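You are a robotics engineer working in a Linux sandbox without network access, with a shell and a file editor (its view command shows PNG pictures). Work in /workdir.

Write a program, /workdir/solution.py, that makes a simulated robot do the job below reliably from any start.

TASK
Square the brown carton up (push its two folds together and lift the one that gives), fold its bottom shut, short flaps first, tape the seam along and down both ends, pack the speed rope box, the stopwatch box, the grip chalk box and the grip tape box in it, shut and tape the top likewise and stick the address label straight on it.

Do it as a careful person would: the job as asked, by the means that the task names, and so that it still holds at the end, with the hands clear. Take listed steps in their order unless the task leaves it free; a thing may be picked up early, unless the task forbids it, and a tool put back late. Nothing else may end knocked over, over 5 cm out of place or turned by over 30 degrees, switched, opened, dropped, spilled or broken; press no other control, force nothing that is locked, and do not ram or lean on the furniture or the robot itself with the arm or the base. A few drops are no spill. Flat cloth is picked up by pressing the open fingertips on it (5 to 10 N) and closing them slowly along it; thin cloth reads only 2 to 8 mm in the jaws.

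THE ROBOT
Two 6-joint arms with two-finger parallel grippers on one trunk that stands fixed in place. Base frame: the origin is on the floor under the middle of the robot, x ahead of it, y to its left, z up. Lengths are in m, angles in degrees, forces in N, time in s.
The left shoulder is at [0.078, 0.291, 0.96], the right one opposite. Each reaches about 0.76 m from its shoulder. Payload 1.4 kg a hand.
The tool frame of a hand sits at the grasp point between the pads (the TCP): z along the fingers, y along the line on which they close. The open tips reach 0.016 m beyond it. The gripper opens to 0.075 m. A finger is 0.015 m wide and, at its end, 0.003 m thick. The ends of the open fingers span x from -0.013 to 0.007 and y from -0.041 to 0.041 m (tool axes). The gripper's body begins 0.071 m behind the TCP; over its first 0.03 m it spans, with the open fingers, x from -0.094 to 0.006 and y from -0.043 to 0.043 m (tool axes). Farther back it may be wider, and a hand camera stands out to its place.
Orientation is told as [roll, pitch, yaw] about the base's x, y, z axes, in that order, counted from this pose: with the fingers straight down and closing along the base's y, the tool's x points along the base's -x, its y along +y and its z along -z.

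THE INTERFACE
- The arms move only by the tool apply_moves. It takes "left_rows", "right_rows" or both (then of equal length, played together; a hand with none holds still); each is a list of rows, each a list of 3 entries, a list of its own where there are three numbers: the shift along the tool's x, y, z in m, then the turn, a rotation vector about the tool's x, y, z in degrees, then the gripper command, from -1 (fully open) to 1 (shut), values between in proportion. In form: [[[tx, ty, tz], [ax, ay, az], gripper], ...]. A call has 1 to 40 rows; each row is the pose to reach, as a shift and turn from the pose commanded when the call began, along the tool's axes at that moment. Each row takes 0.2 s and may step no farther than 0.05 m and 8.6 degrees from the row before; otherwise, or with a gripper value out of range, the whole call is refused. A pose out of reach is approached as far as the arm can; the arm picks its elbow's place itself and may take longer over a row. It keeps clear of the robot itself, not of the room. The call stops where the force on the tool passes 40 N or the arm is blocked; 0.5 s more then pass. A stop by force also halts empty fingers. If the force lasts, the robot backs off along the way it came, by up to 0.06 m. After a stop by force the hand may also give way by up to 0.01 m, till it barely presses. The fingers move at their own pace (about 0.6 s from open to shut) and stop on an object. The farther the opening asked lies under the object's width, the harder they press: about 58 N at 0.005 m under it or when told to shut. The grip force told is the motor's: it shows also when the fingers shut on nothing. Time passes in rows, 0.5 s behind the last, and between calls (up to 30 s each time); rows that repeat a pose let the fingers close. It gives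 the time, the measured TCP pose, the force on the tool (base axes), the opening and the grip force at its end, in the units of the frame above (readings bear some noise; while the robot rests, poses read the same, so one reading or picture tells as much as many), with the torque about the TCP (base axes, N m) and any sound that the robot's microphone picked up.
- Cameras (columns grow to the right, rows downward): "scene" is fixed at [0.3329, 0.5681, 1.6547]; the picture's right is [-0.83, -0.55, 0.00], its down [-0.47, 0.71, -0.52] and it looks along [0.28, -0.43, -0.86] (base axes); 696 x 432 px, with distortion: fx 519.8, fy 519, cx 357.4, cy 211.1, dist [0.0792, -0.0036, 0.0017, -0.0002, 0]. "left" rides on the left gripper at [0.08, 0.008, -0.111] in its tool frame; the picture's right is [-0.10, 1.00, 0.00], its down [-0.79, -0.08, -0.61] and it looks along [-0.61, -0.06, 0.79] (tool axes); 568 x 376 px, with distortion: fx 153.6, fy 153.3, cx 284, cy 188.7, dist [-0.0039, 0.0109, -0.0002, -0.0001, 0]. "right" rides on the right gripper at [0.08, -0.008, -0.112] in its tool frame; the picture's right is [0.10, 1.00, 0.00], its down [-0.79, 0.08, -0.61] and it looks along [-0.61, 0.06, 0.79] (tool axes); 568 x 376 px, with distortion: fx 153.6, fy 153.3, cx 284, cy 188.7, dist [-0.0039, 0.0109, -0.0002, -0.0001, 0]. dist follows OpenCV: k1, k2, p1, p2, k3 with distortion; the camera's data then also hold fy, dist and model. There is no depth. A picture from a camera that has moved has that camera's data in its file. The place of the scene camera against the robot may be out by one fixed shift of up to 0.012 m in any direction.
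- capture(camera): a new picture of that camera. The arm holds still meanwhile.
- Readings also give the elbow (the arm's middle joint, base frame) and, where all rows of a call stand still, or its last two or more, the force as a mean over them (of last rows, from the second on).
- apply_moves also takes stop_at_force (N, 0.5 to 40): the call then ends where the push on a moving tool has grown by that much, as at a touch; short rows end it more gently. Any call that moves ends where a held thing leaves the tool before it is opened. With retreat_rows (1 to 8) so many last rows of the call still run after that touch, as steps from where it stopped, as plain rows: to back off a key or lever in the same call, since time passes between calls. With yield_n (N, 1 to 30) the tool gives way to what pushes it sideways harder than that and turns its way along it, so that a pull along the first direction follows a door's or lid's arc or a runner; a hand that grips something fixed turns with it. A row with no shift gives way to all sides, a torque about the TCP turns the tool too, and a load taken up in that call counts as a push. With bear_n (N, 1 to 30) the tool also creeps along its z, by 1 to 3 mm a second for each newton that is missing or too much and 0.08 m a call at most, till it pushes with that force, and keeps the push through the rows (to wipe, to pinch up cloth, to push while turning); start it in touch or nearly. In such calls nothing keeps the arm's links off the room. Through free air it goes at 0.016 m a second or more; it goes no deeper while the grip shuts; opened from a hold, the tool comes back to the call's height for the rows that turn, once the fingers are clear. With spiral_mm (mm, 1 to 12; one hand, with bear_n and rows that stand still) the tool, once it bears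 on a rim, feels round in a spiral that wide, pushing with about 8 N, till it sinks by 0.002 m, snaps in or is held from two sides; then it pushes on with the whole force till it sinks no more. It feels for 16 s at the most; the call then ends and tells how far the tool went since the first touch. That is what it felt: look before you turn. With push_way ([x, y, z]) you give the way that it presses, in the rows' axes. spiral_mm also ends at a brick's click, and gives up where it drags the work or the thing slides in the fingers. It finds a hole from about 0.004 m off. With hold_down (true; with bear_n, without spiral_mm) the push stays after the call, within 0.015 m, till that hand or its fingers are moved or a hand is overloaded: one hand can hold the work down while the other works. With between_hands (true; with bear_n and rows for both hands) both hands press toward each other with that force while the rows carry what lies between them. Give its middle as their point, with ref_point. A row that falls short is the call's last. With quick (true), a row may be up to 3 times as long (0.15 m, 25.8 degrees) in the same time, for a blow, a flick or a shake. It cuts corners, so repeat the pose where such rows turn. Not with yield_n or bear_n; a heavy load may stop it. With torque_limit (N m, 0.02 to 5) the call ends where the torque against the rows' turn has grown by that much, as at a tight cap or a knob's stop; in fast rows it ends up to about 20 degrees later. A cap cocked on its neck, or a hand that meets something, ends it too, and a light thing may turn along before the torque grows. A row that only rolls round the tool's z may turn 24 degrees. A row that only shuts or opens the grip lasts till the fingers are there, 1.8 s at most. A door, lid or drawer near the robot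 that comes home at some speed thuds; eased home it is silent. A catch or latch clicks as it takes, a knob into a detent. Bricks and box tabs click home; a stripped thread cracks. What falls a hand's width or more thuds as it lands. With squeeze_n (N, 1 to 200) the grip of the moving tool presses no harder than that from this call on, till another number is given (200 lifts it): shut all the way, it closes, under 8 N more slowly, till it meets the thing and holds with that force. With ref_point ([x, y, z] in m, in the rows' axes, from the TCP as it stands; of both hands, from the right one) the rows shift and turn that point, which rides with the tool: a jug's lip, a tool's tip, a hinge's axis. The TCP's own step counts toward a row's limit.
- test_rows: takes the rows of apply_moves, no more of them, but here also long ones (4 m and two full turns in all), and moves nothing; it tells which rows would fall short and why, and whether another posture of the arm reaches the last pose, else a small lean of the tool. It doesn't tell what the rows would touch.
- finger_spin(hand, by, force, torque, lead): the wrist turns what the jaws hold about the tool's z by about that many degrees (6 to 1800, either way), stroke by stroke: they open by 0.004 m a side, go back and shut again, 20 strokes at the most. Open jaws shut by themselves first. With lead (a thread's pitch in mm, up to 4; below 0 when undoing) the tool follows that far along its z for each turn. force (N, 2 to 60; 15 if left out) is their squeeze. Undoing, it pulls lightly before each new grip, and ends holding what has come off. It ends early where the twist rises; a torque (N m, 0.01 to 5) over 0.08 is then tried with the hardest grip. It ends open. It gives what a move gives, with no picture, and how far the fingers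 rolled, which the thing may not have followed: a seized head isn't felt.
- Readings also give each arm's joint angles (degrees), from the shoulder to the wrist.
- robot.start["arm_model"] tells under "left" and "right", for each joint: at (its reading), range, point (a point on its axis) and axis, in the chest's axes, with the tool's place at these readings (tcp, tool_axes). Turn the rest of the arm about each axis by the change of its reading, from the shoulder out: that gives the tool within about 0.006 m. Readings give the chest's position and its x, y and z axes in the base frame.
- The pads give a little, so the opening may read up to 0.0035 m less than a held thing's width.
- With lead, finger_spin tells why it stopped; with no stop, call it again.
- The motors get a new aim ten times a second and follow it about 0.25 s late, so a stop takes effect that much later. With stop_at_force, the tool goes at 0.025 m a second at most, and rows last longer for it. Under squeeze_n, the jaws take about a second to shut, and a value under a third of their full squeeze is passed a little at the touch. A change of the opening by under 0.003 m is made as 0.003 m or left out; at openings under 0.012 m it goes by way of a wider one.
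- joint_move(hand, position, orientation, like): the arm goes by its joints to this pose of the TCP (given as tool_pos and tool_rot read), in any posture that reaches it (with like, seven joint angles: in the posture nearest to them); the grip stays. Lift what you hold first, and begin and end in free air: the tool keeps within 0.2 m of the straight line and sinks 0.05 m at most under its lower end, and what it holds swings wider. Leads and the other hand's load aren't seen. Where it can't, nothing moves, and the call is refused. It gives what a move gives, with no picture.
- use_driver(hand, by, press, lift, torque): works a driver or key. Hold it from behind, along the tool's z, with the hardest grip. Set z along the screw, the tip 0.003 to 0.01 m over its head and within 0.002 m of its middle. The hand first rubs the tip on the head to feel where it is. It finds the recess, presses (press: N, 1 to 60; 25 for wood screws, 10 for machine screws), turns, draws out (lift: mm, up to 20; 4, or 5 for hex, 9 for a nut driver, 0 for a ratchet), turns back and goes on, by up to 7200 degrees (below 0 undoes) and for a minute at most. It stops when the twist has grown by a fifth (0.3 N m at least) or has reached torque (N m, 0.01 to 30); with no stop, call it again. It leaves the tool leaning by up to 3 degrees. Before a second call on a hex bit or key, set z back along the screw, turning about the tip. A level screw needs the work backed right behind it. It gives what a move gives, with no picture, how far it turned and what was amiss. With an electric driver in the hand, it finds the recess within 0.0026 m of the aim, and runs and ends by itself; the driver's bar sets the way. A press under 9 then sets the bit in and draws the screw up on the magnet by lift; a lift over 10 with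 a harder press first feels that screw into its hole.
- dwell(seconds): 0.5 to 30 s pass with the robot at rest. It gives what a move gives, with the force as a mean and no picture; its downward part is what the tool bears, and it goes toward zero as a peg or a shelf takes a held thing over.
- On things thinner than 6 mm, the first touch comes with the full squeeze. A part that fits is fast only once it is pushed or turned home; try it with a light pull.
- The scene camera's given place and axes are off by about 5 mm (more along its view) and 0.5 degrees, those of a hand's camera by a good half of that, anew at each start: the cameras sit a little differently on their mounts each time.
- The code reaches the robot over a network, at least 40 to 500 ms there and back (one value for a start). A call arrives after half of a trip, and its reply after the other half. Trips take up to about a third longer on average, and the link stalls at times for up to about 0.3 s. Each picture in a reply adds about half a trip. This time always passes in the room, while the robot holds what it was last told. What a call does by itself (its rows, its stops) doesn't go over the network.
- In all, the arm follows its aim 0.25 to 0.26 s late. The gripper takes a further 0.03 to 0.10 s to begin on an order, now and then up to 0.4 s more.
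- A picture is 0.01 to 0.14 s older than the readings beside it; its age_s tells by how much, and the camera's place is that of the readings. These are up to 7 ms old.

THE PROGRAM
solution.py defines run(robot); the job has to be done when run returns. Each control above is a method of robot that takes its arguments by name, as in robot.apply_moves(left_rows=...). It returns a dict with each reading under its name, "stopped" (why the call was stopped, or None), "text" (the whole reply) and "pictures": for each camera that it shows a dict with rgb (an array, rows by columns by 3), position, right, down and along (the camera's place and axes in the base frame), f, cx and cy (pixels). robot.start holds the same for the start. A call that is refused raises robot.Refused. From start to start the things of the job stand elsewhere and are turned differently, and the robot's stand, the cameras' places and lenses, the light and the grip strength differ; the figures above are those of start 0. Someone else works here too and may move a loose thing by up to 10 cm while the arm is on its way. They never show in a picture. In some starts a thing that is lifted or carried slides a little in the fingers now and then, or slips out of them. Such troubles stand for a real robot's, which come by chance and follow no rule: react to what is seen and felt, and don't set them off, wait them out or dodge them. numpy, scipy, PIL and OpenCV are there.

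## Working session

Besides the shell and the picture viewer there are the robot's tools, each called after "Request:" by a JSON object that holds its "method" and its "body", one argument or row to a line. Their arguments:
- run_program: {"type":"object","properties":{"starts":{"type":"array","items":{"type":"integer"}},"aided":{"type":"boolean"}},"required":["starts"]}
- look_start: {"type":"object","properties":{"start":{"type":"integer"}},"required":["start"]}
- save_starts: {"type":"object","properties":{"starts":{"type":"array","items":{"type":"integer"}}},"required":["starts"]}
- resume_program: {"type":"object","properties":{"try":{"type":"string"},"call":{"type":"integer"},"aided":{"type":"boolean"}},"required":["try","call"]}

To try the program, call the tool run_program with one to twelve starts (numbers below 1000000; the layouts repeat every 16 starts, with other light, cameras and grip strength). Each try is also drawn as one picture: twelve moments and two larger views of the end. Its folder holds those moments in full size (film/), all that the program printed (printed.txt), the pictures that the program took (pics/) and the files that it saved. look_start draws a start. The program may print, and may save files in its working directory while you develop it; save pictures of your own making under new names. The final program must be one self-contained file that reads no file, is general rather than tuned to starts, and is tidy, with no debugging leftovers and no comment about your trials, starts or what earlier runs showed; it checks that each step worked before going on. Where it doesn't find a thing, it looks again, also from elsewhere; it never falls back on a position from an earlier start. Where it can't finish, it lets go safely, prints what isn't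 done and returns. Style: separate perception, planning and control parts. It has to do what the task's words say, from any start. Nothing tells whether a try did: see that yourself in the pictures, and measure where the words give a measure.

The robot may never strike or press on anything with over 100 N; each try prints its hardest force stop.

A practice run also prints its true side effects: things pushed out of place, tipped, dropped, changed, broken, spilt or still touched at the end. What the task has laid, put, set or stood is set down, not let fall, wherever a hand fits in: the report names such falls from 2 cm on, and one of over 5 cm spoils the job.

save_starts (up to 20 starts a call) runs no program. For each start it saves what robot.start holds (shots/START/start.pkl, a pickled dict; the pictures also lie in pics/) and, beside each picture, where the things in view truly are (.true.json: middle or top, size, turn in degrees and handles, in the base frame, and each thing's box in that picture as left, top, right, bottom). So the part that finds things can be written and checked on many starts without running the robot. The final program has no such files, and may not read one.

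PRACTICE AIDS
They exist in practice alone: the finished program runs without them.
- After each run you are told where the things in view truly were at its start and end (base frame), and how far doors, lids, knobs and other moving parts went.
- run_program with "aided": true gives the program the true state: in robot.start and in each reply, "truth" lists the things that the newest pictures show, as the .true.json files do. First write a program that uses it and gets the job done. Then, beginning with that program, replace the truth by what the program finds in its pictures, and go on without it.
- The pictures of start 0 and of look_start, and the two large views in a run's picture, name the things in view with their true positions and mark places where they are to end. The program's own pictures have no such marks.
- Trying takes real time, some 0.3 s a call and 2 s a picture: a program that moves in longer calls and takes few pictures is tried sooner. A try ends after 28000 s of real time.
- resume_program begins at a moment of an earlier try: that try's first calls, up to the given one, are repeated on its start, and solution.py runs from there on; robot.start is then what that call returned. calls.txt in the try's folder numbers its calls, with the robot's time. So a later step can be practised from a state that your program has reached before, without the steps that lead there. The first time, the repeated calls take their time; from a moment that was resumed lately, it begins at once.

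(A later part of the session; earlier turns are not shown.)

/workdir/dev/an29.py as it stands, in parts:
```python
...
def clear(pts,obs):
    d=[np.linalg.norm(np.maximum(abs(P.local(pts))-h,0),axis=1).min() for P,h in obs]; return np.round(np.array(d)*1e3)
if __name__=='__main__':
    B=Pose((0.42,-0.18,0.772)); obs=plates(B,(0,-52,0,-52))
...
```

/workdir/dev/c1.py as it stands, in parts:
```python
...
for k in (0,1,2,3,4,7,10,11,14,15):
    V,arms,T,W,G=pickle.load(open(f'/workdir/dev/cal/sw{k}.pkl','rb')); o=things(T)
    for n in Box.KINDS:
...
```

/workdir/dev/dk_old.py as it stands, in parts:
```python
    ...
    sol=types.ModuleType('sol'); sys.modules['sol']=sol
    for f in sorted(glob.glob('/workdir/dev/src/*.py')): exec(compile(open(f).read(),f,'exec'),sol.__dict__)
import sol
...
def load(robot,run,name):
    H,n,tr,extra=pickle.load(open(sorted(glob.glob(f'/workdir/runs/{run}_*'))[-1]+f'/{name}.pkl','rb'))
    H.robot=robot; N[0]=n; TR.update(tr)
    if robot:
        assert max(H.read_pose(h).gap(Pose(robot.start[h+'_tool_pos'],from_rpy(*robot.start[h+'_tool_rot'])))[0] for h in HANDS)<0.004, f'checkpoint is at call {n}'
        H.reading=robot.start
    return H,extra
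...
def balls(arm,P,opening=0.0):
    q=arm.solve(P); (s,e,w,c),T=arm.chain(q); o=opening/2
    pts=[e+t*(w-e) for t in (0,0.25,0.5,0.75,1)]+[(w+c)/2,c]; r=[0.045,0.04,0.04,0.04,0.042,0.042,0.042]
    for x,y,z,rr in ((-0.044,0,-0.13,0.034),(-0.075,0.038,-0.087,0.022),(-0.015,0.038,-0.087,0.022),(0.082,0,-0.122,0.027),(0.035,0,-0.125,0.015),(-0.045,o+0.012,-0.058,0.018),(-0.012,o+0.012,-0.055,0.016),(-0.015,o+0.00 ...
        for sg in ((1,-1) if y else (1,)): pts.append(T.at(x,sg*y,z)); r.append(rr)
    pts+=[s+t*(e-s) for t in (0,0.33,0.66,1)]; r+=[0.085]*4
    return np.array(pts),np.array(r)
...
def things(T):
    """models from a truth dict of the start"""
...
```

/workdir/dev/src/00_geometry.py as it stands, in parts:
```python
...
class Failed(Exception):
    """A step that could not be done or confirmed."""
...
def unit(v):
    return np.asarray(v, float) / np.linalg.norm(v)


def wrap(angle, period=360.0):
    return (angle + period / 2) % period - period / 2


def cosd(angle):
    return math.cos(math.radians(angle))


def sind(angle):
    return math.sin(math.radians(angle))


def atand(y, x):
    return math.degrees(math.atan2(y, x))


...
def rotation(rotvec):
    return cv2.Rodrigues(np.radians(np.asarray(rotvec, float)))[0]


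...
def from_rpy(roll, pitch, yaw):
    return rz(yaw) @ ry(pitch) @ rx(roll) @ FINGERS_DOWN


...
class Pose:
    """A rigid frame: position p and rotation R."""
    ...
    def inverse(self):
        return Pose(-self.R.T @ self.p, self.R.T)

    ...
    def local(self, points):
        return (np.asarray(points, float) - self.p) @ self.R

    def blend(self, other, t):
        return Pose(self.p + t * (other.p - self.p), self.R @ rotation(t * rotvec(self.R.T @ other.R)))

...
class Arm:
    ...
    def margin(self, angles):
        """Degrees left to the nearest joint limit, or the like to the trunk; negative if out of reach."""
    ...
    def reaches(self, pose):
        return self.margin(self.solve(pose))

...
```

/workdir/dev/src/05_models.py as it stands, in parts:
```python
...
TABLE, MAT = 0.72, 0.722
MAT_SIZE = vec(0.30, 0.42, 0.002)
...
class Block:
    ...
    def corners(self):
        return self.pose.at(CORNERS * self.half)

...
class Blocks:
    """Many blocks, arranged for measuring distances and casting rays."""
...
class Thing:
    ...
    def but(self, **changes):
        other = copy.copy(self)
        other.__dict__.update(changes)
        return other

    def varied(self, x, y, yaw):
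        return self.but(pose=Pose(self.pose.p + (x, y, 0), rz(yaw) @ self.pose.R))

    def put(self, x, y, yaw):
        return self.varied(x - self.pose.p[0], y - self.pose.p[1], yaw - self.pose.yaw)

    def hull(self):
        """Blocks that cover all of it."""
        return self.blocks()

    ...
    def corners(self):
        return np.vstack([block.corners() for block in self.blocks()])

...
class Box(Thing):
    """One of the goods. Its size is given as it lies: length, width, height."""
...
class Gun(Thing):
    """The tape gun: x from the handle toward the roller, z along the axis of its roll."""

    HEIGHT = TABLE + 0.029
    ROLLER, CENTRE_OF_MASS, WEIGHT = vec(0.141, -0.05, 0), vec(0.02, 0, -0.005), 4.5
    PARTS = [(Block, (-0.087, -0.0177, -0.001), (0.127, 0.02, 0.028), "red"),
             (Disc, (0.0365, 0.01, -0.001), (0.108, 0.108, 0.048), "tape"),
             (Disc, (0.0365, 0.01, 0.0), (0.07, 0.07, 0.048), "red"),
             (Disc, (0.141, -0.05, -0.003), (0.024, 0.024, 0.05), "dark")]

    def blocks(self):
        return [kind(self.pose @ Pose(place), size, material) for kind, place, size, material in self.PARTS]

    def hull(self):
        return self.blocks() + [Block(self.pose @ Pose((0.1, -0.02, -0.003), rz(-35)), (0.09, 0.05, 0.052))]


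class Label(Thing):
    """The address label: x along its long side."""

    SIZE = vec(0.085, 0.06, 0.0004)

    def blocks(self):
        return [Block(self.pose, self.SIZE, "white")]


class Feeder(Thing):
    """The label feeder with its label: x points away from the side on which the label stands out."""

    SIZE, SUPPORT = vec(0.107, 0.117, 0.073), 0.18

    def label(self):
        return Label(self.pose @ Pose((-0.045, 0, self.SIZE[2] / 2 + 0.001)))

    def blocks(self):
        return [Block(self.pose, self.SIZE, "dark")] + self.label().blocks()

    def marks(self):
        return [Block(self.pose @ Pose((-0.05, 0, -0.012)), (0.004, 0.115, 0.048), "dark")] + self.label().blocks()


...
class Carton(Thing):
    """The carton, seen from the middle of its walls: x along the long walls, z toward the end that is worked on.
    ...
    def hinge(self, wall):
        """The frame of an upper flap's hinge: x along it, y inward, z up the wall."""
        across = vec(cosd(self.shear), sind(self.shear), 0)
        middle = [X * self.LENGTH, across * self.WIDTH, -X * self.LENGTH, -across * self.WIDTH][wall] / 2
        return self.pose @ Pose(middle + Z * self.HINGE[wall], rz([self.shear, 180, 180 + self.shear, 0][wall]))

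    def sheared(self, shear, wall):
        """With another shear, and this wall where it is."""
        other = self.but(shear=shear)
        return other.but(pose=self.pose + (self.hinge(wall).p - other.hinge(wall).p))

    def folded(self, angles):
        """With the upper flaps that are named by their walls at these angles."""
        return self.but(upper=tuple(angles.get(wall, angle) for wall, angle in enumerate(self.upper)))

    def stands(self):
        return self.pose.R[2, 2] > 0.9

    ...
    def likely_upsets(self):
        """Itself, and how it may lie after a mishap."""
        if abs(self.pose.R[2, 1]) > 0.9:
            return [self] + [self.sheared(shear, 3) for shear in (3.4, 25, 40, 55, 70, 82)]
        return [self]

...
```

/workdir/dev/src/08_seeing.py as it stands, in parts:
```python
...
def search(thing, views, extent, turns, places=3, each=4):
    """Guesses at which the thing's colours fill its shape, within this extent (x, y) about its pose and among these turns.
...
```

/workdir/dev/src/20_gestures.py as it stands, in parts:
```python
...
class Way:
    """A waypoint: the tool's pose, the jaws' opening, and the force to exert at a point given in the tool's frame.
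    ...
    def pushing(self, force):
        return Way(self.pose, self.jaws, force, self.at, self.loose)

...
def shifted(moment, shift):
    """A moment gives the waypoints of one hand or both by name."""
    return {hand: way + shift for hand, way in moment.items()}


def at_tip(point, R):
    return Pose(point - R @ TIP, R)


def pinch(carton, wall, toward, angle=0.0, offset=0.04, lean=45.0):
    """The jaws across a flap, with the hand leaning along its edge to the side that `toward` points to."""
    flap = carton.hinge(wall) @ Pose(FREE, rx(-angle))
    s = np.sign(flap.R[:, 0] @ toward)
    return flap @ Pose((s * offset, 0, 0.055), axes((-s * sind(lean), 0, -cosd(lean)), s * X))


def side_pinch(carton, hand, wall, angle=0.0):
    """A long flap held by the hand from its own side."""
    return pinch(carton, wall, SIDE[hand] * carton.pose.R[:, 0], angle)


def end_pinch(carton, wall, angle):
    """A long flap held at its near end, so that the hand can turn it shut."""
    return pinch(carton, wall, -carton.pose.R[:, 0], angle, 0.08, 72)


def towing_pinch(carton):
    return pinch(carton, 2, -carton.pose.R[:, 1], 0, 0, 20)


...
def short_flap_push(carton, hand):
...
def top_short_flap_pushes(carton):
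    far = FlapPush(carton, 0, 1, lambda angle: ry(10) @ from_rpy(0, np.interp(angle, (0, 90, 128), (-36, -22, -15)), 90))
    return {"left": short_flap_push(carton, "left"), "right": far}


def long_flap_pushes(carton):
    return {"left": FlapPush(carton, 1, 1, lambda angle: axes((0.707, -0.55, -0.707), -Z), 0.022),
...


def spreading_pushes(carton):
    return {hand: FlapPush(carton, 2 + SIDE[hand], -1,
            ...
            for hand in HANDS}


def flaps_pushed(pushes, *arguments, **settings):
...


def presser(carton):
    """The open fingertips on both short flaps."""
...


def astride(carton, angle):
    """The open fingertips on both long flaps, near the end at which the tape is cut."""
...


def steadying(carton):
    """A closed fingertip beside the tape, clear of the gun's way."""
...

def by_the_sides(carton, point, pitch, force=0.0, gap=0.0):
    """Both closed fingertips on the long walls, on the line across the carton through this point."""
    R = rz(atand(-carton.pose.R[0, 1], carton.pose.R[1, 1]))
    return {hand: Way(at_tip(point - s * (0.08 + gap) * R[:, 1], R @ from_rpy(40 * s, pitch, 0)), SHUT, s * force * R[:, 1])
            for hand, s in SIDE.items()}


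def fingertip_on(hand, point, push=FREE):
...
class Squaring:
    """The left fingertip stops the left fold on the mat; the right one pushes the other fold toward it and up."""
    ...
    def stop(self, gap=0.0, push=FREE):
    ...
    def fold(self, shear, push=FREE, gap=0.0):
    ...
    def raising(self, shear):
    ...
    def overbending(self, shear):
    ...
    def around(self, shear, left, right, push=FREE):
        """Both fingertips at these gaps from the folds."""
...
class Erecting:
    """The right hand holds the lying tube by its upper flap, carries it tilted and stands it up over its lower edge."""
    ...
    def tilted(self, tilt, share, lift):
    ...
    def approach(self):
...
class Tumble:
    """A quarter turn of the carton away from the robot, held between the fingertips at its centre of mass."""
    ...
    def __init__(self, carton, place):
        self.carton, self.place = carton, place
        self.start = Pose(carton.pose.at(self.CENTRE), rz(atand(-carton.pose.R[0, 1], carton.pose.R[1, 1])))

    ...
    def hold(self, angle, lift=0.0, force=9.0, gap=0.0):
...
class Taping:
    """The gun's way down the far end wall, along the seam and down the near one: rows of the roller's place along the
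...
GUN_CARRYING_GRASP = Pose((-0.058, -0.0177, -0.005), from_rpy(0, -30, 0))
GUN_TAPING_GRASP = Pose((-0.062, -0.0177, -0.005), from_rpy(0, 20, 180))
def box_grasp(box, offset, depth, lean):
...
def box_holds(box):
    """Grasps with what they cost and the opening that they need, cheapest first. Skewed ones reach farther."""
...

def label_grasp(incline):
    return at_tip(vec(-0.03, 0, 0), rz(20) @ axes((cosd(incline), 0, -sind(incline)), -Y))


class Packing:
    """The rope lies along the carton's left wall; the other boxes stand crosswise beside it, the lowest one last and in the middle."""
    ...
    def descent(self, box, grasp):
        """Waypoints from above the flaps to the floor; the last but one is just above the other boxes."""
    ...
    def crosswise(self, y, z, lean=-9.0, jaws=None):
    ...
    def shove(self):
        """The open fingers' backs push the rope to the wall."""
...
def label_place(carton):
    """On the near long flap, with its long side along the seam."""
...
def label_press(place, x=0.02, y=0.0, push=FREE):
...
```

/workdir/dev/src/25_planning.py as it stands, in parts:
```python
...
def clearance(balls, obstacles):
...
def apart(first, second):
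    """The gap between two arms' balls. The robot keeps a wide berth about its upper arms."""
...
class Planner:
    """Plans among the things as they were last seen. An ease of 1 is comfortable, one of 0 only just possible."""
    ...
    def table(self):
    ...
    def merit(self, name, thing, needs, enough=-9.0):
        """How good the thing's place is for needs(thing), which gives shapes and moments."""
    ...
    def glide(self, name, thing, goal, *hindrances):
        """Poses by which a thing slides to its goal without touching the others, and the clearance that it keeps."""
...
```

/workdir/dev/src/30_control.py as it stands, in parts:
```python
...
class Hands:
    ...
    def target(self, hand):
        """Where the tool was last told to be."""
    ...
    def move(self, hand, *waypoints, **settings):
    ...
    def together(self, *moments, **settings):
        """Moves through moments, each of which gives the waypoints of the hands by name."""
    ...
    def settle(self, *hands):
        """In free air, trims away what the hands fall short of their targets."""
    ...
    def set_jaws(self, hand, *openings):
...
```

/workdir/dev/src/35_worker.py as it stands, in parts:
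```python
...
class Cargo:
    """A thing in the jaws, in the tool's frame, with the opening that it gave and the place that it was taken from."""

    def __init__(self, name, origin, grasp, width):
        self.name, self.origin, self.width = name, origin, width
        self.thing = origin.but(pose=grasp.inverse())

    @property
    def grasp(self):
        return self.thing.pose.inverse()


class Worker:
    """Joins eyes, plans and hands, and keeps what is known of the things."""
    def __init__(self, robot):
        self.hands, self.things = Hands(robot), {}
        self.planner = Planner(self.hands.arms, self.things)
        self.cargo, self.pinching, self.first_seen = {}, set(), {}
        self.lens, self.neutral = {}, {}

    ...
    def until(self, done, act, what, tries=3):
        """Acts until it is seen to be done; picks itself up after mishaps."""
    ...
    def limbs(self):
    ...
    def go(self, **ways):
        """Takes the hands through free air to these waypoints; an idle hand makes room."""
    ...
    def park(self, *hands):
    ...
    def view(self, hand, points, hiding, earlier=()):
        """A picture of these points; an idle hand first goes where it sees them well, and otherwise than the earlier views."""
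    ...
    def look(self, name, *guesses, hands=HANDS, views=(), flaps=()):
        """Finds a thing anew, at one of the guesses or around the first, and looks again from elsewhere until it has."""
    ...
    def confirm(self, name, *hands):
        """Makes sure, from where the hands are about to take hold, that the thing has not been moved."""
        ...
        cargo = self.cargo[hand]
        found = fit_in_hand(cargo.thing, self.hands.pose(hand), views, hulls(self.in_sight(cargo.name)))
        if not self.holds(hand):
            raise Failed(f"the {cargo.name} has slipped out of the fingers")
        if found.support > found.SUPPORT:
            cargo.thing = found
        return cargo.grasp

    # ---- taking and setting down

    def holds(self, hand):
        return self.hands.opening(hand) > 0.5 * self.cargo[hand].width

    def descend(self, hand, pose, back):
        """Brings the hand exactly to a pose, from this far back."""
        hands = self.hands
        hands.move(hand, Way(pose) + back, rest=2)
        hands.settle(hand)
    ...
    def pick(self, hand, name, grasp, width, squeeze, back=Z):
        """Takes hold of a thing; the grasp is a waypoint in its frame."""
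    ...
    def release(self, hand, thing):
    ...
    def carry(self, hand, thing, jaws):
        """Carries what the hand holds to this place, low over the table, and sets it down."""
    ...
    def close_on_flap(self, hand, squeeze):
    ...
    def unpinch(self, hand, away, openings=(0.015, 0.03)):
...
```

```bash
cd /workdir/dev; cat > src/40_skills.py <<'E'


# =====================================================================================
# The job: moving the carton about
# =====================================================================================

UPSIDE_DOWN, UPRIGHT = MAT + 0.124, MAT + 0.05
SHUT_FLAPS = dict.fromkeys(range(4), 90)


def mat_front(worker):
    return worker.things["mat"].pose.p[0] - MAT_SIZE[0] / 2


def mat_right(worker):
    return worker.things["mat"].pose.p[1] - MAT_SIZE[1] / 2


def bring(worker, wish, needs, move, turns=(0,), content=0.8):
    """Moves the carton, by move(worker, goal), until it stands about as well for needs(carton) as it can."""
    planner = worker.planner
    if planner.merit("carton", worker.carton, needs) > content:
        return
    goal = planner.station("carton", wish, needs, turns)
    best = planner.merit("carton", goal, needs)

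    def there():
        distance, angle = worker.carton.pose.gap(goal.pose)
        return distance < 0.008 and angle < 3 or distance < 0.03 and angle < 7 and planner.merit("carton", worker.carton, needs) > best - 0.25

    try:
        worker.until(there, lambda: move(worker, goal), "move the carton", 5)
    except Failed:
        if planner.merit("carton", worker.carton, needs) < min(0, best - 0.5):
            raise


def glide_poses(worker, goal):
    """The carton's poses, closely spaced, on a free way to its goal."""
    path = [worker.carton.pose] + worker.planner.glide("carton", worker.carton, goal)[0]
    return [a.blend(b, t) for a, b in zip(path, path[1:]) for t in np.linspace(0, 1, 2 + int(a.gap(b)[1] / 6))[1:]]


def drag_flat(worker, goal):
    """Slides the flat carton under two fingertips, through 30 degrees at the most."""
    hands, start = worker.hands, worker.carton.pose
    poses = [pose for pose in glide_poses(worker, goal) if start.gap(pose)[1] < 31]
    across = rz(wrap(start.yaw - poses[-1].yaw) / 2) @ Y
    spots = {hand: start.local(start.p + 0.003 * Z - 0.085 * side * across) for hand, side in SIDE.items()}

    def pressing(pose, before=None):
        pulls = {hand: pose.at(spot) - (before or pose).at(spot) for hand, spot in spots.items()}
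        return {hand: fingertip_on(hand, pose.at(spots[hand]), 2.2 * pull / (np.linalg.norm(pull) + 0.001) - 4 * Z)
                for hand, pull in pulls.items()}

    worker.go(**shifted(pressing(start), 0.09 * Z))
    worker.confirm("carton", *HANDS)
    hands.together(shifted(pressing(start), 0.01 * Z), pressing(start), speed=0.06, rest=2)
    for before, pose in zip([start] + poses, poses):
        hands.together(pressing(before.blend(pose, 0.1), before), pressing(pose, before), speed=0.05, rest=0)
    hands.together(pressing(poses[-1]), shifted(pressing(poses[-1]), FREE), shifted(pressing(poses[-1]), 0.09 * Z), speed=0.08)
    worker.look("carton", worker.carton.but(pose=poses[-1]), worker.carton)


def tow(worker, goal, hand, pose_on, weight):
    """Draws the open carton by a flap, and takes some of its weight off the mat."""
    hands, carton = worker.hands, worker.carton
    if hand not in worker.pinching:
        worker.pinch(hand, pose_on, 0.06 * Z, squeeze=50 if weight > Carton.WEIGHT else 30)
    worker.park(OTHER[hand])
    grasp, poses = carton.pose.inverse() @ hands.target(hand), glide_poses(worker, goal)
    lift = 0.004 * Z * (weight > 0)
    hands.load[hand] = weight, grasp.local(FREE) * (weight <= Carton.WEIGHT)
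    hands.move(hand, *[Way(pose @ grasp + lift, push=FREE) for pose in [carton.pose] + poses], speed=0.05, spin=20)
    hands.load[hand] = None
    hands.move(hand, poses[-1] @ grasp, rest=2)
    worker.things["carton"] = goal
    worker.unpinch(hand, 0.06 * Z)
    worker.look("carton", goal, carton)


def take_by_the_sides(worker, hold):
    """Brings both fingertips to the long walls; hold(force, gap) gives their waypoints."""
    hands = worker.hands
    worker.go(**shifted(hold(0, 0.04), 0.05 * Z))
    hands.together(hold(0, 0.015), speed=0.08)
    hands.together(hold(0, 0), hold(9, 0), speed=0.04, rest=2)


def leave_the_sides(worker, hold):
    worker.hands.load.update(left=None, right=None)
    worker.hands.together(hold(9, 0), hold(5, 0), hold(0, 0), hold(0, 0.03), speed=0.035)
    worker.hands.together(shifted(hold(0, 0.05), 0.06 * Z))


def side_hold(carton, force=0.0, gap=0.0):
    return by_the_sides(carton, carton.pose.p, -25, force, gap)


def slide_by_the_sides(worker, goal, weight):
    """Shifts the shut carton between two fingertips."""
    carton, poses = worker.carton, glide_poses(worker, goal)
    take_by_the_sides(worker, functools.partial(side_hold, carton))
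    worker.hands.load.update(left=(weight / 2, TIP), right=(weight / 2, TIP))
    worker.hands.together(*[side_hold(carton.but(pose=pose + 0.005 * Z), 9) for pose in [carton.pose] + poses], speed=0.05, spin=20)
    worker.things["carton"] = goal
    leave_the_sides(worker, functools.partial(side_hold, goal))
    worker.look("carton", goal, carton)


# =====================================================================================
# The job: squaring the carton up and standing it on its head
# =====================================================================================

def squaring_needs(carton):
    squaring, tube = Squaring(carton), carton.sheared(80, 3)
    return [carton, carton.sheared(130, 3)], [squaring.around(carton.shear, 0.012, 0.025), squaring.raising(45), squaring.raising(90),
                                              {"right": squaring.overbending(130)}, {"right": Erecting(tube, tube).approach()[1]}]


def push_folds_together(worker):
    hands, shear = worker.hands, max(2, worker.carton.shear - 2)
    worker.go(**shifted(Squaring(worker.carton).around(shear, 0.011, 0.025), 0.12 * Z))
    carton = worker.confirm("carton", *HANDS)
    squaring = Squaring(carton)
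    hands.together(shifted(squaring.around(shear, 0.011, 0.025), 0.02 * Z), rest=3)
    hands.settle(*HANDS)
    hands.together(squaring.around(shear, 0.011, 0.025, -2 * Z), squaring.around(shear, 0, 0.003, -2 * Z), speed=0.03, rest=3)
    hands.together(squaring.raising(shear), rest=2)
    hands.together(*[squaring.raising(angle) for angle in np.linspace(shear, 90, 24)[1:]], speed=0.04, rest=2)
    hands.move("right", squaring.overbending(102), speed=0.04)
    hands.move("left", Way(push=FREE), squaring.stop(0.06) + 0.07 * Z, squaring.stop(0.16) + 0.18 * Z)
    hands.move("right", *[squaring.overbending(angle) for angle in np.linspace(102, 130, 7)[1:]], speed=0.04, rest=6)
    hands.move("right", *[squaring.fold(angle, gap=0.004) for angle in range(125, 89, -5)], speed=0.04, rest=3)
    hands.shift("right", squaring.floor.R @ vec(0.05, 0, 0.04), speed=0.08)
    worker.look("carton", *carton.sheared(80, 3).likely_upsets())


def creasing_needs(lying, standing):
    erecting = Erecting(lying, standing)
    moments = [{"right": way} for way in erecting.ways()[2::2]]
    for hand, side in SIDE.items():
        holder = Way(side_pinch(standing, OTHER[hand], 2 + side), SHUT)
        moments += [{hand: short_flap_push(standing, hand).way(angle, along=along), OTHER[hand]: holder}
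                    for angle, along in ((5, -0.046), (60, -0.02), (140, 0))]
    return [standing, erecting.tilted(33, 1, 0)], moments


def stand_on_its_head(worker):
    hands, lying = worker.hands, worker.carton
    wish = Carton(Pose((max(0.455, mat_front(worker) + 0.075), -0.06, UPSIDE_DOWN), rz(-90)), lying.shear)
    standing = worker.planner.station("carton", wish, functools.partial(creasing_needs, lying), (0, -8, 8, 16))
    erecting = Erecting(lying, standing)
    worker.park("left")
    worker.go(right=erecting.approach()[0])
    hands.move("right", *erecting.approach()[1:], speed=0.05, rest=2)
    worker.close_on_flap("right", 20)
    hands.load["right"] = 0.7, FREE
    hands.move("right", *erecting.ways(), speed=0.08, rest=2)
    hands.load["right"] = None
    hands.move("right", Way(), rest=2)
    worker.look("carton", standing, lying)


def square_up(worker):
    flat = worker.carton
    bring(worker, flat.varied(0, 0, wrap(-90 - flat.pose.yaw) * 0.7), squaring_needs, drag_flat, (0, -10, 10, -20, 20), 0.5)

    def act():
        (push_folds_together if worker.carton.shear < 68 else stand_on_its_head)(worker)

    worker.until(lambda: worker.carton.stands(), act, "square the carton up", 6)


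# =====================================================================================
# The job: folding the flaps
# =====================================================================================

# The flap's angle, the moment on it, and the fingertip's place along the hinge and out from it.
CREASING = ((5, 0, -0.046, 0.064), (10, 0.15, -0.046, 0.064), (18, 0.25, -0.046, 0.064), (32, 0.22, -0.04, 0.062), (45, 0.22, -0.035, 0.06),
            (60, 0.22, -0.02, 0.058), (90, 0.22, 0, 0.052), (110, 0.25, 0, 0.05), (125, 0.25, 0, 0.05), (140, 0.25, 0, 0.05))


def look_at_flaps(worker, expected):
    """Looks at the carton, whose flaps should now stand at these angles, or else about where they were."""
    carton = worker.carton
    ranges = {wall: (min(angle, carton.upper[wall]) - 10, min(90, max(angle, carton.upper[wall]) + 20)) for wall, angle in expected.items()}
    return worker.look("carton", carton.folded(expected), carton, flaps=ranges)


def swing(hands, pushes, start, goal):
    """Turns flaps step by step, and pushes the harder the more they lag."""
    sign, angles, moments = np.sign(goal - start), dict.fromkeys(pushes, start), dict.fromkeys(pushes, 0.22)
    for _ in range(12):
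        pace = min(sign * goal, sign * np.mean(list(angles.values())) + 20)
        ahead = {hand: sign * min(pace, sign * angle + 20) for hand, angle in angles.items()}
        hands.together({hand: push.way(ahead[hand], moments[hand], radius=0.052) for hand, push in pushes.items()}, speed=0.04, rest=2)
        for hand, push in pushes.items():
            angles[hand] = push.angle(hands.pose(hand), ahead[hand])
            moments[hand] = np.clip(moments[hand] + 0.006 * sign * (ahead[hand] - angles[hand]), 0.1, 0.5)
        if all(sign * (goal - angle) < 4 for angle in angles.values()):
            return


def crease_short_flap(worker, hand):
    """One hand holds the open tube by a long flap; the other overbends a short flap, so that it stays about shut."""
    hands, holder, wall = worker.hands, OTHER[hand], 1 - SIDE[hand]
    if holder not in worker.pinching:
        worker.pinch(holder, lambda carton: side_pinch(carton, holder, 2 + SIDE[hand]), 0.06 * Z, WIDE, 20)
        hands.move(holder, Way(push=-2 * Z))
    if hand in worker.pinching:
        worker.unpinch(hand, 0.06 * Z - 0.02 * SIDE[hand] * Y, (0.015, 0.03, 0.045, 0.06))
        worker.look("carton")
    push = short_flap_push(worker.carton, hand)
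    rows = [row for row in CREASING if row[0] > worker.carton.upper[wall] - 12]
    angle, _, along, radius = rows[0]
    worker.go(**{hand: push.way(angle, gap=0.06, radius=0.1 if angle < 30 else radius, along=along)})
    hands.move(hand, push.way(angle, gap=0.015, radius=radius, along=along), speed=0.06)
    for angle, moment, along, radius in rows + [(angle, 0, 0, 0.052) for angle in (110, 90, 75)]:
        way = push.way(angle, moment, radius=radius, along=along)
        hands.together({hand: way, holder: Way(push=way.push * (-1, -1, 0) - 2 * Z)}, speed=0.045, rest=2 if moment else 0)
    hands.move(hand, push.way(70, gap=0.06))
    look_at_flaps(worker, {wall: 80})


def press_top_short_flaps(worker):
    hands, pushes = worker.hands, top_short_flap_pushes(worker.carton)
    start = min(worker.carton.upper[::2])
    worker.go(**shifted(flaps_pushed(pushes, start, gap=0.025), 0.06 * Z))
    hands.together(flaps_pushed(pushes, start, gap=0.012), speed=0.06, rest=2)
    swing(hands, pushes, start, 128)
    hands.together(*[flaps_pushed(pushes, angle) for angle in (105, 85, 70)], speed=0.05)
    hands.together(flaps_pushed(pushes, 65, gap=0.05))
    look_at_flaps(worker, {0: 74, 2: 74})


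def turn_long_flap(worker, wall):
    """The left hand turns a long flap over the short ones; for the first, the right hand holds these down."""
    hands, carton = worker.hands, worker.carton
    along, across = carton.pose.R[:, 0], carton.pose.R[:, 1]
    start, pressed = carton.upper[wall], wall == 1

    def turned(angle):
        pose = end_pinch(carton, wall, angle)
        return Way(pose, push=-4 * Z * (angle > 0), at=pose.local(carton.pose.at(-0.075, 0, 0.05)))

    worker.pinch("left", lambda _: end_pinch(carton, wall, start), 0.05 * (carton.hinge(wall).R @ rx(-start) @ Z) - 0.03 * along)
    if start < -10:
        hands.move("left", *[turned(angle) for angle in np.linspace(start, 0, 6)[1:]], spin=20, rest=2)
    if pressed:
        worker.things["carton"] = carton.folded({wall: max(start, 0)})
        worker.go(right=presser(carton) + 0.1 * Z)
        hands.move("right", presser(carton) + 0.03 * Z, presser(carton).pushing(-3 * Z), speed=0.06, rest=3)
    for angles in ((5, 10, 20), (30, 40), (50, 60, 68)):
        hands.move("left", *[turned(max(angle, start)) for angle in angles], spin=20, rest=3)
    if pressed:
        hands.move("right", presser(carton) + (0.02 * Z - 0.01 * across), presser(carton) + 0.1 * Z,
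                   presser(carton) + (0.1 * Z - 0.15 * across), speed=0.08)
    hands.move("left", turned(38).pushing(FREE), spin=25, rest=2)
    worker.unpinch("left", 0.02 * Z - 0.055 * along, (0.012, 0.025))
    worker.things["carton"] = carton
    look_at_flaps(worker, {wall: 34})


def press_long_flaps(worker):
    hands, pushes = worker.hands, long_flap_pushes(worker.carton)
    start = min(worker.carton.upper[1::2]) - 3
    worker.go(**shifted(flaps_pushed(pushes, start, gap=0.015), 0.04 * Z))
    hands.together(flaps_pushed(pushes, start, gap=0.012), speed=0.06, rest=2)
    for angle, moment in ((start + 7, 0.1), (max(45, start + 15), 0.25), (60, 0.32), (75, 0.33), (92, 0.4)):
        hands.together(flaps_pushed(pushes, angle, moment), speed=0.04)
    hands.together(flaps_pushed(pushes, 70), flaps_pushed(pushes, 50), speed=0.05)
    hands.together(shifted(flaps_pushed(pushes, 45, gap=0.03), 0.02 * Z))
    look_at_flaps(worker, {1: 48, 3: 48})


def fold_long_flaps(worker):
    for wall in (1, 3):
        worker.until(lambda: worker.carton.upper[wall] > 18, lambda: turn_long_flap(worker, wall), "fold a long flap")
    press_long_flaps(worker)
    worker.until(lambda: min(worker.carton.upper[1::2]) > 36, lambda: press_long_flaps(worker), "press the long flaps down", 2)


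def sealing_needs(carton):
    taping, pushes = Taping(carton, GUN_TAPING_GRASP), long_flap_pushes(carton)
    first, second = [Taping.APPROACH[1], Taping.FIRST_HALF[-1]], [Taping.SECOND_HALF[1], Taping.LAST_WALL[-1], Taping.CUT[-1]]
    moments = taping.moments(second, steadying(carton)) + taping.moments(first, astride(carton, 90))
    moments += [flaps_pushed(pushes, angle) for angle in (28, 92)]
    moments += [{"left": Way(end_pinch(carton, 1, angle), SHUT), "right": presser(carton)} for angle in (0, 68)]
    moments += [{"left": Way(end_pinch(carton, wall, angle), SHUT)} for wall in (1, 3) for angle in (min(0, carton.upper[wall]), 68)]
    guns = [Gun(taping.way(*row).pose @ GUN_TAPING_GRASP.inverse()) for row in (Taping.APPROACH[0], Taping.APPROACH[1], Taping.LEAVE[0])]
    return [carton] + guns, moments


def sealing_place(worker):
    return worker.carton.put(max(0.487, mat_front(worker) + 0.09), -0.065, -33)


def fold_bottom(worker):
    for hand, side in SIDE.items():
        worker.until(lambda: worker.carton.upper[1 - side] > 62, lambda: crease_short_flap(worker, hand), "fold a short flap")

    def pose_on(carton):
        return side_pinch(carton, "left", 3)

    def needs(carton):
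        shapes, moments = sealing_needs(carton)
        return shapes, moments + [{"left": Way(pose_on(carton), SHUT)}]

    bring(worker, sealing_place(worker), needs, functools.partial(tow, hand="left", pose_on=pose_on, weight=0), (0, -5, 5, -10, 10), 1)
    fold_long_flaps(worker)


def fold_top(worker):
    def needs(carton):
        shapes, moments = sealing_needs(carton)
        pushes = top_short_flap_pushes(carton)
        return shapes, moments + [flaps_pushed(pushes, angle) for angle in (0, 128)] + [{"right": Way(towing_pinch(carton), SHUT)}]

    bring(worker, sealing_place(worker), needs, functools.partial(tow, hand="right", pose_on=towing_pinch, weight=2), (0, -5, 5, -10, 10), 1)
    worker.until(lambda: min(worker.carton.upper[::2]) > 50, lambda: press_top_short_flaps(worker), "fold the short flaps")
    fold_long_flaps(worker)


# =====================================================================================
# The job: taping
# =====================================================================================

GUN_JAWS, GUN_HANDLE = 0.06, 0.0217


def take_gun(worker, grasp):
    if "right" not in worker.cargo:
        worker.pick("right", "tape gun", Way(grasp, GUN_JAWS), GUN_HANDLE, 200, -(worker.things["tape gun"].pose @ grasp).R[:, 2])


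def put_gun(worker, place):
    worker.carry("right", place, GUN_JAWS)
    worker.look("tape gun", hands=["right"], views=[worker.picture("right")])


def shift_gun(worker, place, what):
    def there():
        gun = worker.things["tape gun"]
        return gun is not None and gun.pose.gap(place.pose)[0] < 0.015 and gun.pose.gap(place.pose)[1] < 8

    def act():
        take_gun(worker, GUN_CARRYING_GRASP)
        put_gun(worker, place)

    worker.until(there, act, what, 4)


def gun_needs(gun):
    grasps = (GUN_CARRYING_GRASP, GUN_TAPING_GRASP, GUN_TAPING_GRASP @ Pose(-0.09 * Z))
    return [gun], [{"right": Way(gun.pose @ grasp, GUN_JAWS)} for grasp in grasps]


def lay_gun_ready(worker):
    """Turns the gun on the table, so that the hand can take it the other way round."""
    gun, planner = worker.things["tape gun"], worker.planner
    if planner.merit("tape gun", gun, gun_needs) < 0.5:
        wish = gun.put(max(min(gun.pose.p[0], 0.46), mat_front(worker) + 0.08), min(gun.pose.p[1], mat_right(worker) - 0.14), 58)
        shift_gun(worker, planner.station("tape gun", wish, gun_needs, (0, -6, 6, -12, 12)), "lay the tape gun ready")


def hold_flaps_shut(worker):
    hands, carton = worker.hands, worker.carton
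    start = min(np.mean(carton.upper[1::2]), 80) - 3
    worker.go(left=astride(carton, start) + 0.04 * Z)
    hands.move("left", astride(carton, start) + 0.005 * Z, speed=0.05)
    stages = [(max(angle, start), force) for angle, force in ((55, 5), (65, 9), (75, 12), (85, 14), (90, 16))]
    hands.move("left", *[astride(carton, angle).pushing(-force * Z) for angle, force in stages], speed=0.04, rest=3)
    if hands.lag("left")[2] < -0.012:
        raise Failed("the long flaps did not go down")
    worker.look("carton", carton.folded(SHUT_FLAPS))


def run_gun_along(worker):
    hands, carton = worker.hands, worker.carton
    taping = Taping(carton, worker.check_cargo("right", [worker.picture("right")]))

    def play(rows, holder, force):
        hands.together(*taping.moments(rows, Way(hands.target("left"), holder.jaws), force), speed=0.04, rest=2)

    worker.go(right=taping.way(*Taping.APPROACH[0]))
    taping = Taping(carton, worker.check_cargo("right", [worker.picture("right")]))
    for rows in (Taping.APPROACH, Taping.FIRST_WALL[:1], Taping.FIRST_WALL[1:], Taping.FIRST_HALF):
        play(rows, astride(carton, 90), 16)
    over = Way(hands.target("left"))
    hands.move("left", Way(push=FREE), over + 0.03 * Z, Way(over.pose + 0.04 * Z + 0.03 * carton.pose.R[:, 1], SHUT),
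               steadying(carton) + 0.03 * Z, speed=0.08)
    hands.move("left", steadying(carton), Way(push=-12 * Z), speed=0.05, rest=2)
    for rows in (Taping.SECOND_HALF, Taping.LAST_WALL[:3], Taping.LAST_WALL[3:], Taping.CUT[:1], Taping.CUT[1:], Taping.LEAVE):
        play(rows, steadying(carton), 12)
    hands.move("left", Way(push=FREE), steadying(carton) + 0.06 * Z)


def tape_seam(worker):
    taped = []

    def act():
        if "right" not in worker.cargo:
            lay_gun_ready(worker)
            worker.park("right")
        hold_flaps_shut(worker)
        take_gun(worker, GUN_TAPING_GRASP)
        worker.hands.shift("right", 0.06 * Z, rest=2)
        run_gun_along(worker)
        worker.park("left")
        put_gun(worker, worker.cargo["right"].origin)
        taped.append(worker.sees_tape())

    worker.until(lambda: any(taped), act, "tape the seam")


def return_gun(worker):
    shift_gun(worker, worker.first_seen["tape gun"], "put the tape gun back")


# =====================================================================================
# The job: turning the carton over and packing it
# =====================================================================================

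def turned_over(carton):
    """The carton that rests on its shut end, seen from its other end."""
    return Carton(carton.pose @ Pose(FREE, ry(180)), 180 - carton.shear, lower=(90,) * 4)


def tumbling_needs(carton):
    shapes, moments = [], []
    while carton.pose.R[2, 2] > -0.7:
        tumble = Tumble(carton, carton)
        shapes += [tumble.turned(0), tumble.turned(45)]
        moments += [tumble.hold(angle) for angle in (0, 90)]
        carton = tumble.turned(90)
    upright = turned_over(carton)
    return shapes + [upright.folded({1: -110, 3: -110})], moments + [flaps_pushed(spreading_pushes(upright), angle) for angle in (0, -124)]


def tumbling_place(worker):
    carton = worker.carton
    x, y, _ = vec(max(0.45, mat_front(worker) + 0.075), -0.07, 0) - carton.pose.at(Tumble.CENTRE)
    return carton.varied(x, y, -carton.heading)


def tumble_once(worker):
    hands, carton = worker.hands, worker.carton
    tumble = Tumble(carton, worker.planner.station("carton", tumbling_place(worker), tumbling_needs))
    take_by_the_sides(worker, functools.partial(tumble.hold, 0, 0))
    hands.load.update(left=(0.45, TIP), right=(0.45, TIP))
    hands.together(*[tumble.hold(angle, 0.012) for angle in (0, 10, 20, 30, 40, 50, 60, 70, 80, 85)], speed=0.06, rest=2)
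    worker.things["carton"] = tumble.turned(90)
    leave_the_sides(worker, functools.partial(tumble.hold, 90, 0))
    worker.look("carton", tumble.turned(90), tumble.turned(0), carton)


def spread_long_flaps(worker):
    hands, pushes = worker.hands, spreading_pushes(worker.carton)
    start = max(worker.carton.upper[1::2])
    worker.go(**flaps_pushed(pushes, start, gap=0.002, radius=0.12))
    hands.together(flaps_pushed(pushes, start, gap=0.009, radius=0.08), flaps_pushed(pushes, start, gap=0.009, radius=0.056), speed=0.05)
    swing(hands, pushes, start, -124)
    hands.together(flaps_pushed(pushes, -100, 0.1), flaps_pushed(pushes, -75), flaps_pushed(pushes, -60),
                   flaps_pushed(pushes, -60, gap=0.03, radius=0.07), speed=0.05)
    look_at_flaps(worker, {1: -62, 3: -62})


def turn_over(worker):
    bring(worker, tumbling_place(worker), tumbling_needs, functools.partial(slide_by_the_sides, weight=Carton.WEIGHT), content=1)
    worker.until(lambda: worker.carton.pose.R[2, 2] < -0.9, lambda: tumble_once(worker), "turn the carton over", 5)
    worker.things["carton"] = turned_over(worker.carton)
    worker.until(lambda: max(worker.carton.upper[1::2]) < -45, lambda: spread_long_flaps(worker), "spread the long flaps")


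def box_at(worker, name, x, y, yaw):
    return Box(name, Pose((x, y, MAT + Box.KINDS[name][1][2] / 2), rz(yaw)))


def drag_box(worker, name):
    """Draws a box that is too far to be gripped nearer, with a fingertip on its top."""
    hands, planner, box = worker.hands, worker.planner, worker.things[name]
    options = []
    for hand, arm in hands.arms.items():
        for heading, length in itertools.product(range(0, 360, 20), (0.03, 0.06, 0.1)):
            goal = box.varied(length * cosd(heading), length * sind(heading), 0)
            gain = np.linalg.norm(box.pose.p - arm.base.p) - np.linalg.norm(goal.pose.p - arm.base.p)
            if gain > 0.015:
                options.append((np.linalg.norm(goal.pose.p - arm.base.p), hand, goal))
    for _, hand, goal in sorted(options, key=lambda option: option[0]):
        lean = next((lean for lean in range(30, 51, 2) if hands.arms[hand].reaches(box_drag(box, hands.arms[hand], lean).pose) > 2), None)
        path, room = planner.glide(name, box, goal, worker.things["mat"].but(pose=worker.things["mat"].pose + 0.015 * Z))
        if lean and len(path) == 1 and room > 0.002:
            break
    else:
        raise Failed(f"the {name} is out of reach")
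    worker.go(**{hand: box_drag(box, hands.arms[hand], lean) + 0.07 * Z})
    shift = goal.pose.p - box.pose.p
    touch = box_drag(worker.confirm(name, hand), hands.arms[hand], lean)
    hands.move(hand, touch + 0.01 * Z, touch.pushing(-4 * Z), speed=0.05, rest=2)
    hands.move(hand, Way(push=2.5 * unit(shift) - 4 * Z), touch.pose + shift, Way(push=FREE), speed=0.03)
    hands.move(hand, touch + (shift + 0.07 * Z))
    worker.look(name, goal, box, hands=[hand])


def ferry(worker, name, spot):
    """Moves a box to this spot if one grasp will do for it, and else nearer."""
    planner, box = worker.planner, worker.things[name]
    holds = planner.box_holds(name)
    if not holds:
        return drag_box(worker, name)

    def needs(there):
        return [there], [{hand: Way(there.pose @ grasp.pose, grasp.jaws)}]

    for _, hand, grasp in holds:
        goal = max((spot, spot.varied(0, 0, 180)), key=lambda there: planner.merit(name, there, needs))
        if abs(grasp.pose.R[1, 1]) > 0.999 and planner.merit(name, goal, needs) > 0.4:
            break
    else:
        _, hand, grasp = holds[0]
        base = worker.hands.arms[hand].base.p
        x, y, _ = base + unit((box.pose.p - base) * (1, 1, 0)) * 0.47
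        goal = planner.station(name, box_at(worker, name, x, y, box.pose.yaw), needs, (0, -20, 20), 0.18)
    worker.pick(hand, name, grasp, box.size[1], 25)
    worker.carry(hand, goal, grasp.jaws)
    worker.look(name, hands=[hand], views=[worker.picture(hand)])


def taking_needs(box):
    way = Way(box.pose @ Packing.grasp(box), WIDE)
    return [box], [{"right": way}]


def handing_needs(box):
    shapes, moments = taking_needs(box)
    return shapes, moments + [{"left": Way(box.pose @ box_grasp(box, 0, 0.02, -15), WIDE)}]


def facing_ahead(box):
    return box.put(*box.pose.p[:2], wrap(box.pose.yaw, 180))


def hand_over(worker, name):
    """Brings a box to where the right hand can take it as it is to be packed."""
    planner = worker.planner

    def act():
        wish = box_at(worker, name, max(0.38, mat_front(worker) + 0.05), worker.carton.pose.p[1] + 0.235, 0)
        ferry(worker, name, planner.station(name, wish, handing_needs, (0, 15, 30, -15)))

    worker.until(lambda: worker.things[name] and planner.merit(name, facing_ahead(worker.things[name]), taking_needs) > 0.25, act,
                 f"bring the {name} within reach", 7)


def put_in(worker, name):
    hands = worker.hands
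    if "right" not in worker.cargo:
        hand_over(worker, name)
        box = worker.things[name] = facing_ahead(worker.things[name])
        worker.pick("right", name, Way(Packing.grasp(box), WIDE), box.size[1], 25)
        hands.shift("right", 0.03 * Z)
    box = worker.cargo["right"].thing
    worker.go(right=Packing(worker.carton).descent(box, worker.cargo["right"].grasp)[0])
    views = [worker.picture("right"), worker.view("left", worker.carton.corners(), [])]
    packing = Packing(worker.look("carton", hands=["left"], views=views))
    *above, floor = packing.descent(box, worker.check_cargo("right", views))
    hands.move("right", *above, speed=0.08, rest=2)
    hands.settle("right")
    hands.move("right", floor, speed=0.04, rest=2)
    worker.release("right", box.but(pose=packing.place(box)))
    hands.set_jaws("right", box.size[1] + 0.008)
    if name == Packing.ORDER[0]:
        hands.move("right", *above[::-1], speed=0.08) if False else hands.move("right", *[Way(way.pose, loose=True) for way in above[::-1]], speed=0.08)
        shove_rope(worker, packing)
    else:
        hands.shift("right", 0.025 * Z)
        if name == Packing.ORDER[2]:
            part_boxes(worker, packing)
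        hands.move("right", packing.crosswise(-0.012, 0.06), packing.crosswise(-0.012, 0.19))
    worker.look_inside(name)


def shove_rope(worker, packing):
    ways = packing.shove()
    worker.go(right=ways[0])
    worker.hands.move("right", *ways[1:3], speed=0.06, rest=2)
    worker.hands.move("right", *ways[3:5], speed=0.03, rest=2)
    worker.hands.move("right", ways[5], ways[0])


def part_boxes(worker, packing):
    """Opens the jaws between two boxes, to make room for the last."""
    hands = worker.hands
    hands.move("right", packing.crosswise(-0.022, 0.05, -12, SHUT), rest=3)
    hands.settle("right")
    hands.move("right", packing.crosswise(-0.022, 0.023, -12), speed=0.04, rest=2)
    hands.set_jaws("right", *np.arange(0.015, 0.076, 0.006))
    hands.move("right", Way(jaws=0.05))


def packing_needs(carton):
    packing, moments = Packing(carton), [{"right": Way(towing_pinch(carton), SHUT)}]
    for name in Packing.ORDER[:3]:
        box = Box(name, carton.pose)
        moments += [{"right": packing.descent(box, Packing.grasp(box))[k]} for k in (1, -1)]
    return [carton], moments + [{"right": way} for way in packing.shove()[2:5:2]]


def pack(worker):
    wish = worker.carton.put(max(0.42, mat_front(worker) + 0.06), max(mat_right(worker) + 0.11, -0.26), 0)
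    bring(worker, wish, packing_needs, functools.partial(tow, hand="right", pose_on=towing_pinch, weight=Carton.WEIGHT), (0, 8, -8, 16), 1)
    for name in Packing.ORDER:
        worker.until(lambda: name in worker.packed, lambda: put_in(worker, name), f"pack the {name}", 4)


# =====================================================================================
# The job: the label
# =====================================================================================

def labelling_needs(carton):
    place = label_place(carton)
    return [carton], [{"right": Way(place @ label_grasp(35), SHUT), "left": label_press(place)}, side_hold(carton)]


def take_label(worker):
    hands, grasp = worker.hands, label_grasp(25)
    back = -worker.things["label feeder"].pose.R[:, 0]
    worker.go(right=Way(worker.things["label feeder"].label().pose @ grasp, 0.03) + (0.05 * back + 0.06 * Z))
    label = worker.confirm("label feeder", "right").label()
    worker.descend("right", label.pose @ grasp, 0.04 * back)
    worker.cargo["right"] = Cargo("address label", label, grasp, hands.grip("right", 15))
    hands.move("right", *[label.pose @ grasp + (far * back + high * Z) for far, high in ((0.02, 0.003), (0.05, 0.008), (0.09, 0.02))], speed=0.03)


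def lay_label(worker):
    hands = worker.hands
    if "right" not in worker.cargo:
        take_label(worker)
    tilt = Pose(label_grasp(35).p, label_grasp(35).R) @ label_grasp(25).inverse()
    worker.go(right=Way(label_place(worker.carton) @ tilt @ worker.cargo["right"].grasp) + 0.04 * Z)
    views = [worker.view("left", worker.carton.corners(), []), worker.picture("right")]
    place = label_place(worker.look("carton", hands=["left"], views=views))
    pose = place @ tilt @ worker.check_cargo("right", views) + 0.008 * Z
    worker.go(left=label_press(place) + (0.06 * Z + 0.02 * Y))
    worker.descend("right", pose, 0.025 * Z)
    hands.move("left", label_press(place) + 0.02 * Z, label_press(place), Way(push=-5 * Z), speed=0.05, rest=3)
    worker.release("right", None)
    hands.set_jaws("right", 0.012)
    hands.move("right", pose - 0.03 * place.R[:, 0], speed=0.03)
    hands.shift("right", 0.08 * Z - 0.03 * Y)
    worker.park("right")
    for x, y in ((0, 0), (-0.028, 0.015), (-0.028, -0.015), (0.03, -0.015), (0.03, 0.015)):
        hands.move("left", Way(push=FREE), Way(hands.target("left")) + 0.012 * Z, label_press(place, x, y) + 0.012 * Z,
                   label_press(place, x, y), Way(push=-5 * Z), speed=0.05, rest=2)
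    hands.move("left", Way(push=FREE), label_press(place) + 0.07 * Z)
    worker.things["address label"] = Label(place)
    worker.look("address label")


def stick_label(worker):
    wish = worker.carton.put(worker.carton.pose.p[0], worker.carton.pose.p[1], 0)
    bring(worker, wish, labelling_needs, functools.partial(slide_by_the_sides, weight=5.3), (0, -10, 10, -20, 20), 0.6)
    worker.until(lambda: worker.things.get("address label"), lambda: lay_label(worker), "stick the label on")
E
cat > src/60_job.py <<'E'


# =====================================================================================
# The job as a whole
# =====================================================================================

STEPS = (("finding the things", Worker.survey), ("squaring the carton up", square_up), ("folding the bottom shut", fold_bottom),
         ("taping the bottom", tape_seam), ("turning the carton over", turn_over), ("packing the boxes", pack),
         ("folding the top shut", fold_top), ("taping the top", tape_seam), ("putting the tape gun back", return_gun),
         ("sticking the label on", stick_label))


def run(robot):
    worker = Worker(robot)
    for k, (_, step) in enumerate(STEPS):
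        try:
            step(worker)
        except (Failed, robot.Refused) as trouble:
            print(f"Stopped: {trouble}. Not done: {', '.join(what for what, _ in STEPS[k:])}.")
            break
    worker.finish()
E
python - <<'E'
f='/workdir/dev/src/40_skills.py'; s=open(f).read()
s=s.replace('''hands.move("right", *above[::-1], speed=0.08) if False else ''','')
open(f,'w').write(s)
f='/workdir/dev/src/20_gestures.py'; s=open(f).read()
s=s.replace("R = rz(atand(-carton.pose.R[0, 1], carton.pose.R[1, 1]))","R = rz(carton.heading)")
s=s.replace('''        self.carton, self.place = carton, place
        self.start = Pose(carton.pose.at(self.CENTRE), rz(atand(-carton.pose.R[0, 1], carton.pose.R[1, 1])))''','''        self.carton = carton
        self.start, self.place = [Pose(there.pose.at(self.CENTRE), rz(there.heading)) for there in (carton, place)]''')
s=s.replace('''def label_grasp(incline):''','''def box_drag(box, arm, lean):
    """The side of a closed fingertip on a box's top, a little before its middle."""
    out = unit((box.pose.p - arm.base.p) * (1, 1, 0))
    R = rotation(lean * np.cross(out, Z)) @ from_rpy(0, 0, atand(out[1], out[0]) + 90 * arm.side)
    return Way(at_tip(box.pose.at(0, 0, box.size[2] / 2 + 0.002) - 0.008 * out, R), SHUT)


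def label_grasp(incline):''')
open(f,'w').write(s)
f='/workdir/dev/src/05_models.py'; s=open(f).read()
s=s.replace('''    def stands(self):''','''    @property
    def heading(self):
        """The yaw of its long walls, unless it lies on one of them."""
        return atand(-self.pose.R[0, 1], self.pose.R[1, 1])

    def stands(self):''')
s=s.replace('''    SIZE = vec(0.085, 0.06, 0.0004)
''','''    SIZE = vec(0.085, 0.06, 0.0004)
''')
open(f,'w').write(s)
f='/workdir/dev/src/35_worker.py'; s=open(f).read()
s=s.replace("self.cargo, self.pinching, self.first_seen = {}, set(), {}","self.cargo, self.pinching, self.first_seen, self.packed = {}, set(), {}, {}")
s=s.replace('''    # ---- taking and setting down
''','''    def sees_tape(self):
        self.look("carton", flaps={1: (40, 90), 3: (40, 90)})
        return min(self.carton.upper[1::2]) > 75

    def look_inside(self, name):
        box = self.things.pop(name)
        self.things[name] = None
        self.packed[name] = box

    def finish(self):
        self.park(*HANDS)

    # ---- taking and setting down
''')
open(f,'w').write(s)
E
cat > dk.py <<'E'
"""development kit: the solution's parts plus tracing, checkpoints and truth"""
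import glob,pickle,os,sys,json,time,types
if 'sol' not in sys.modules:
    sol=types.ModuleType('sol'); sys.modules['sol']=sol
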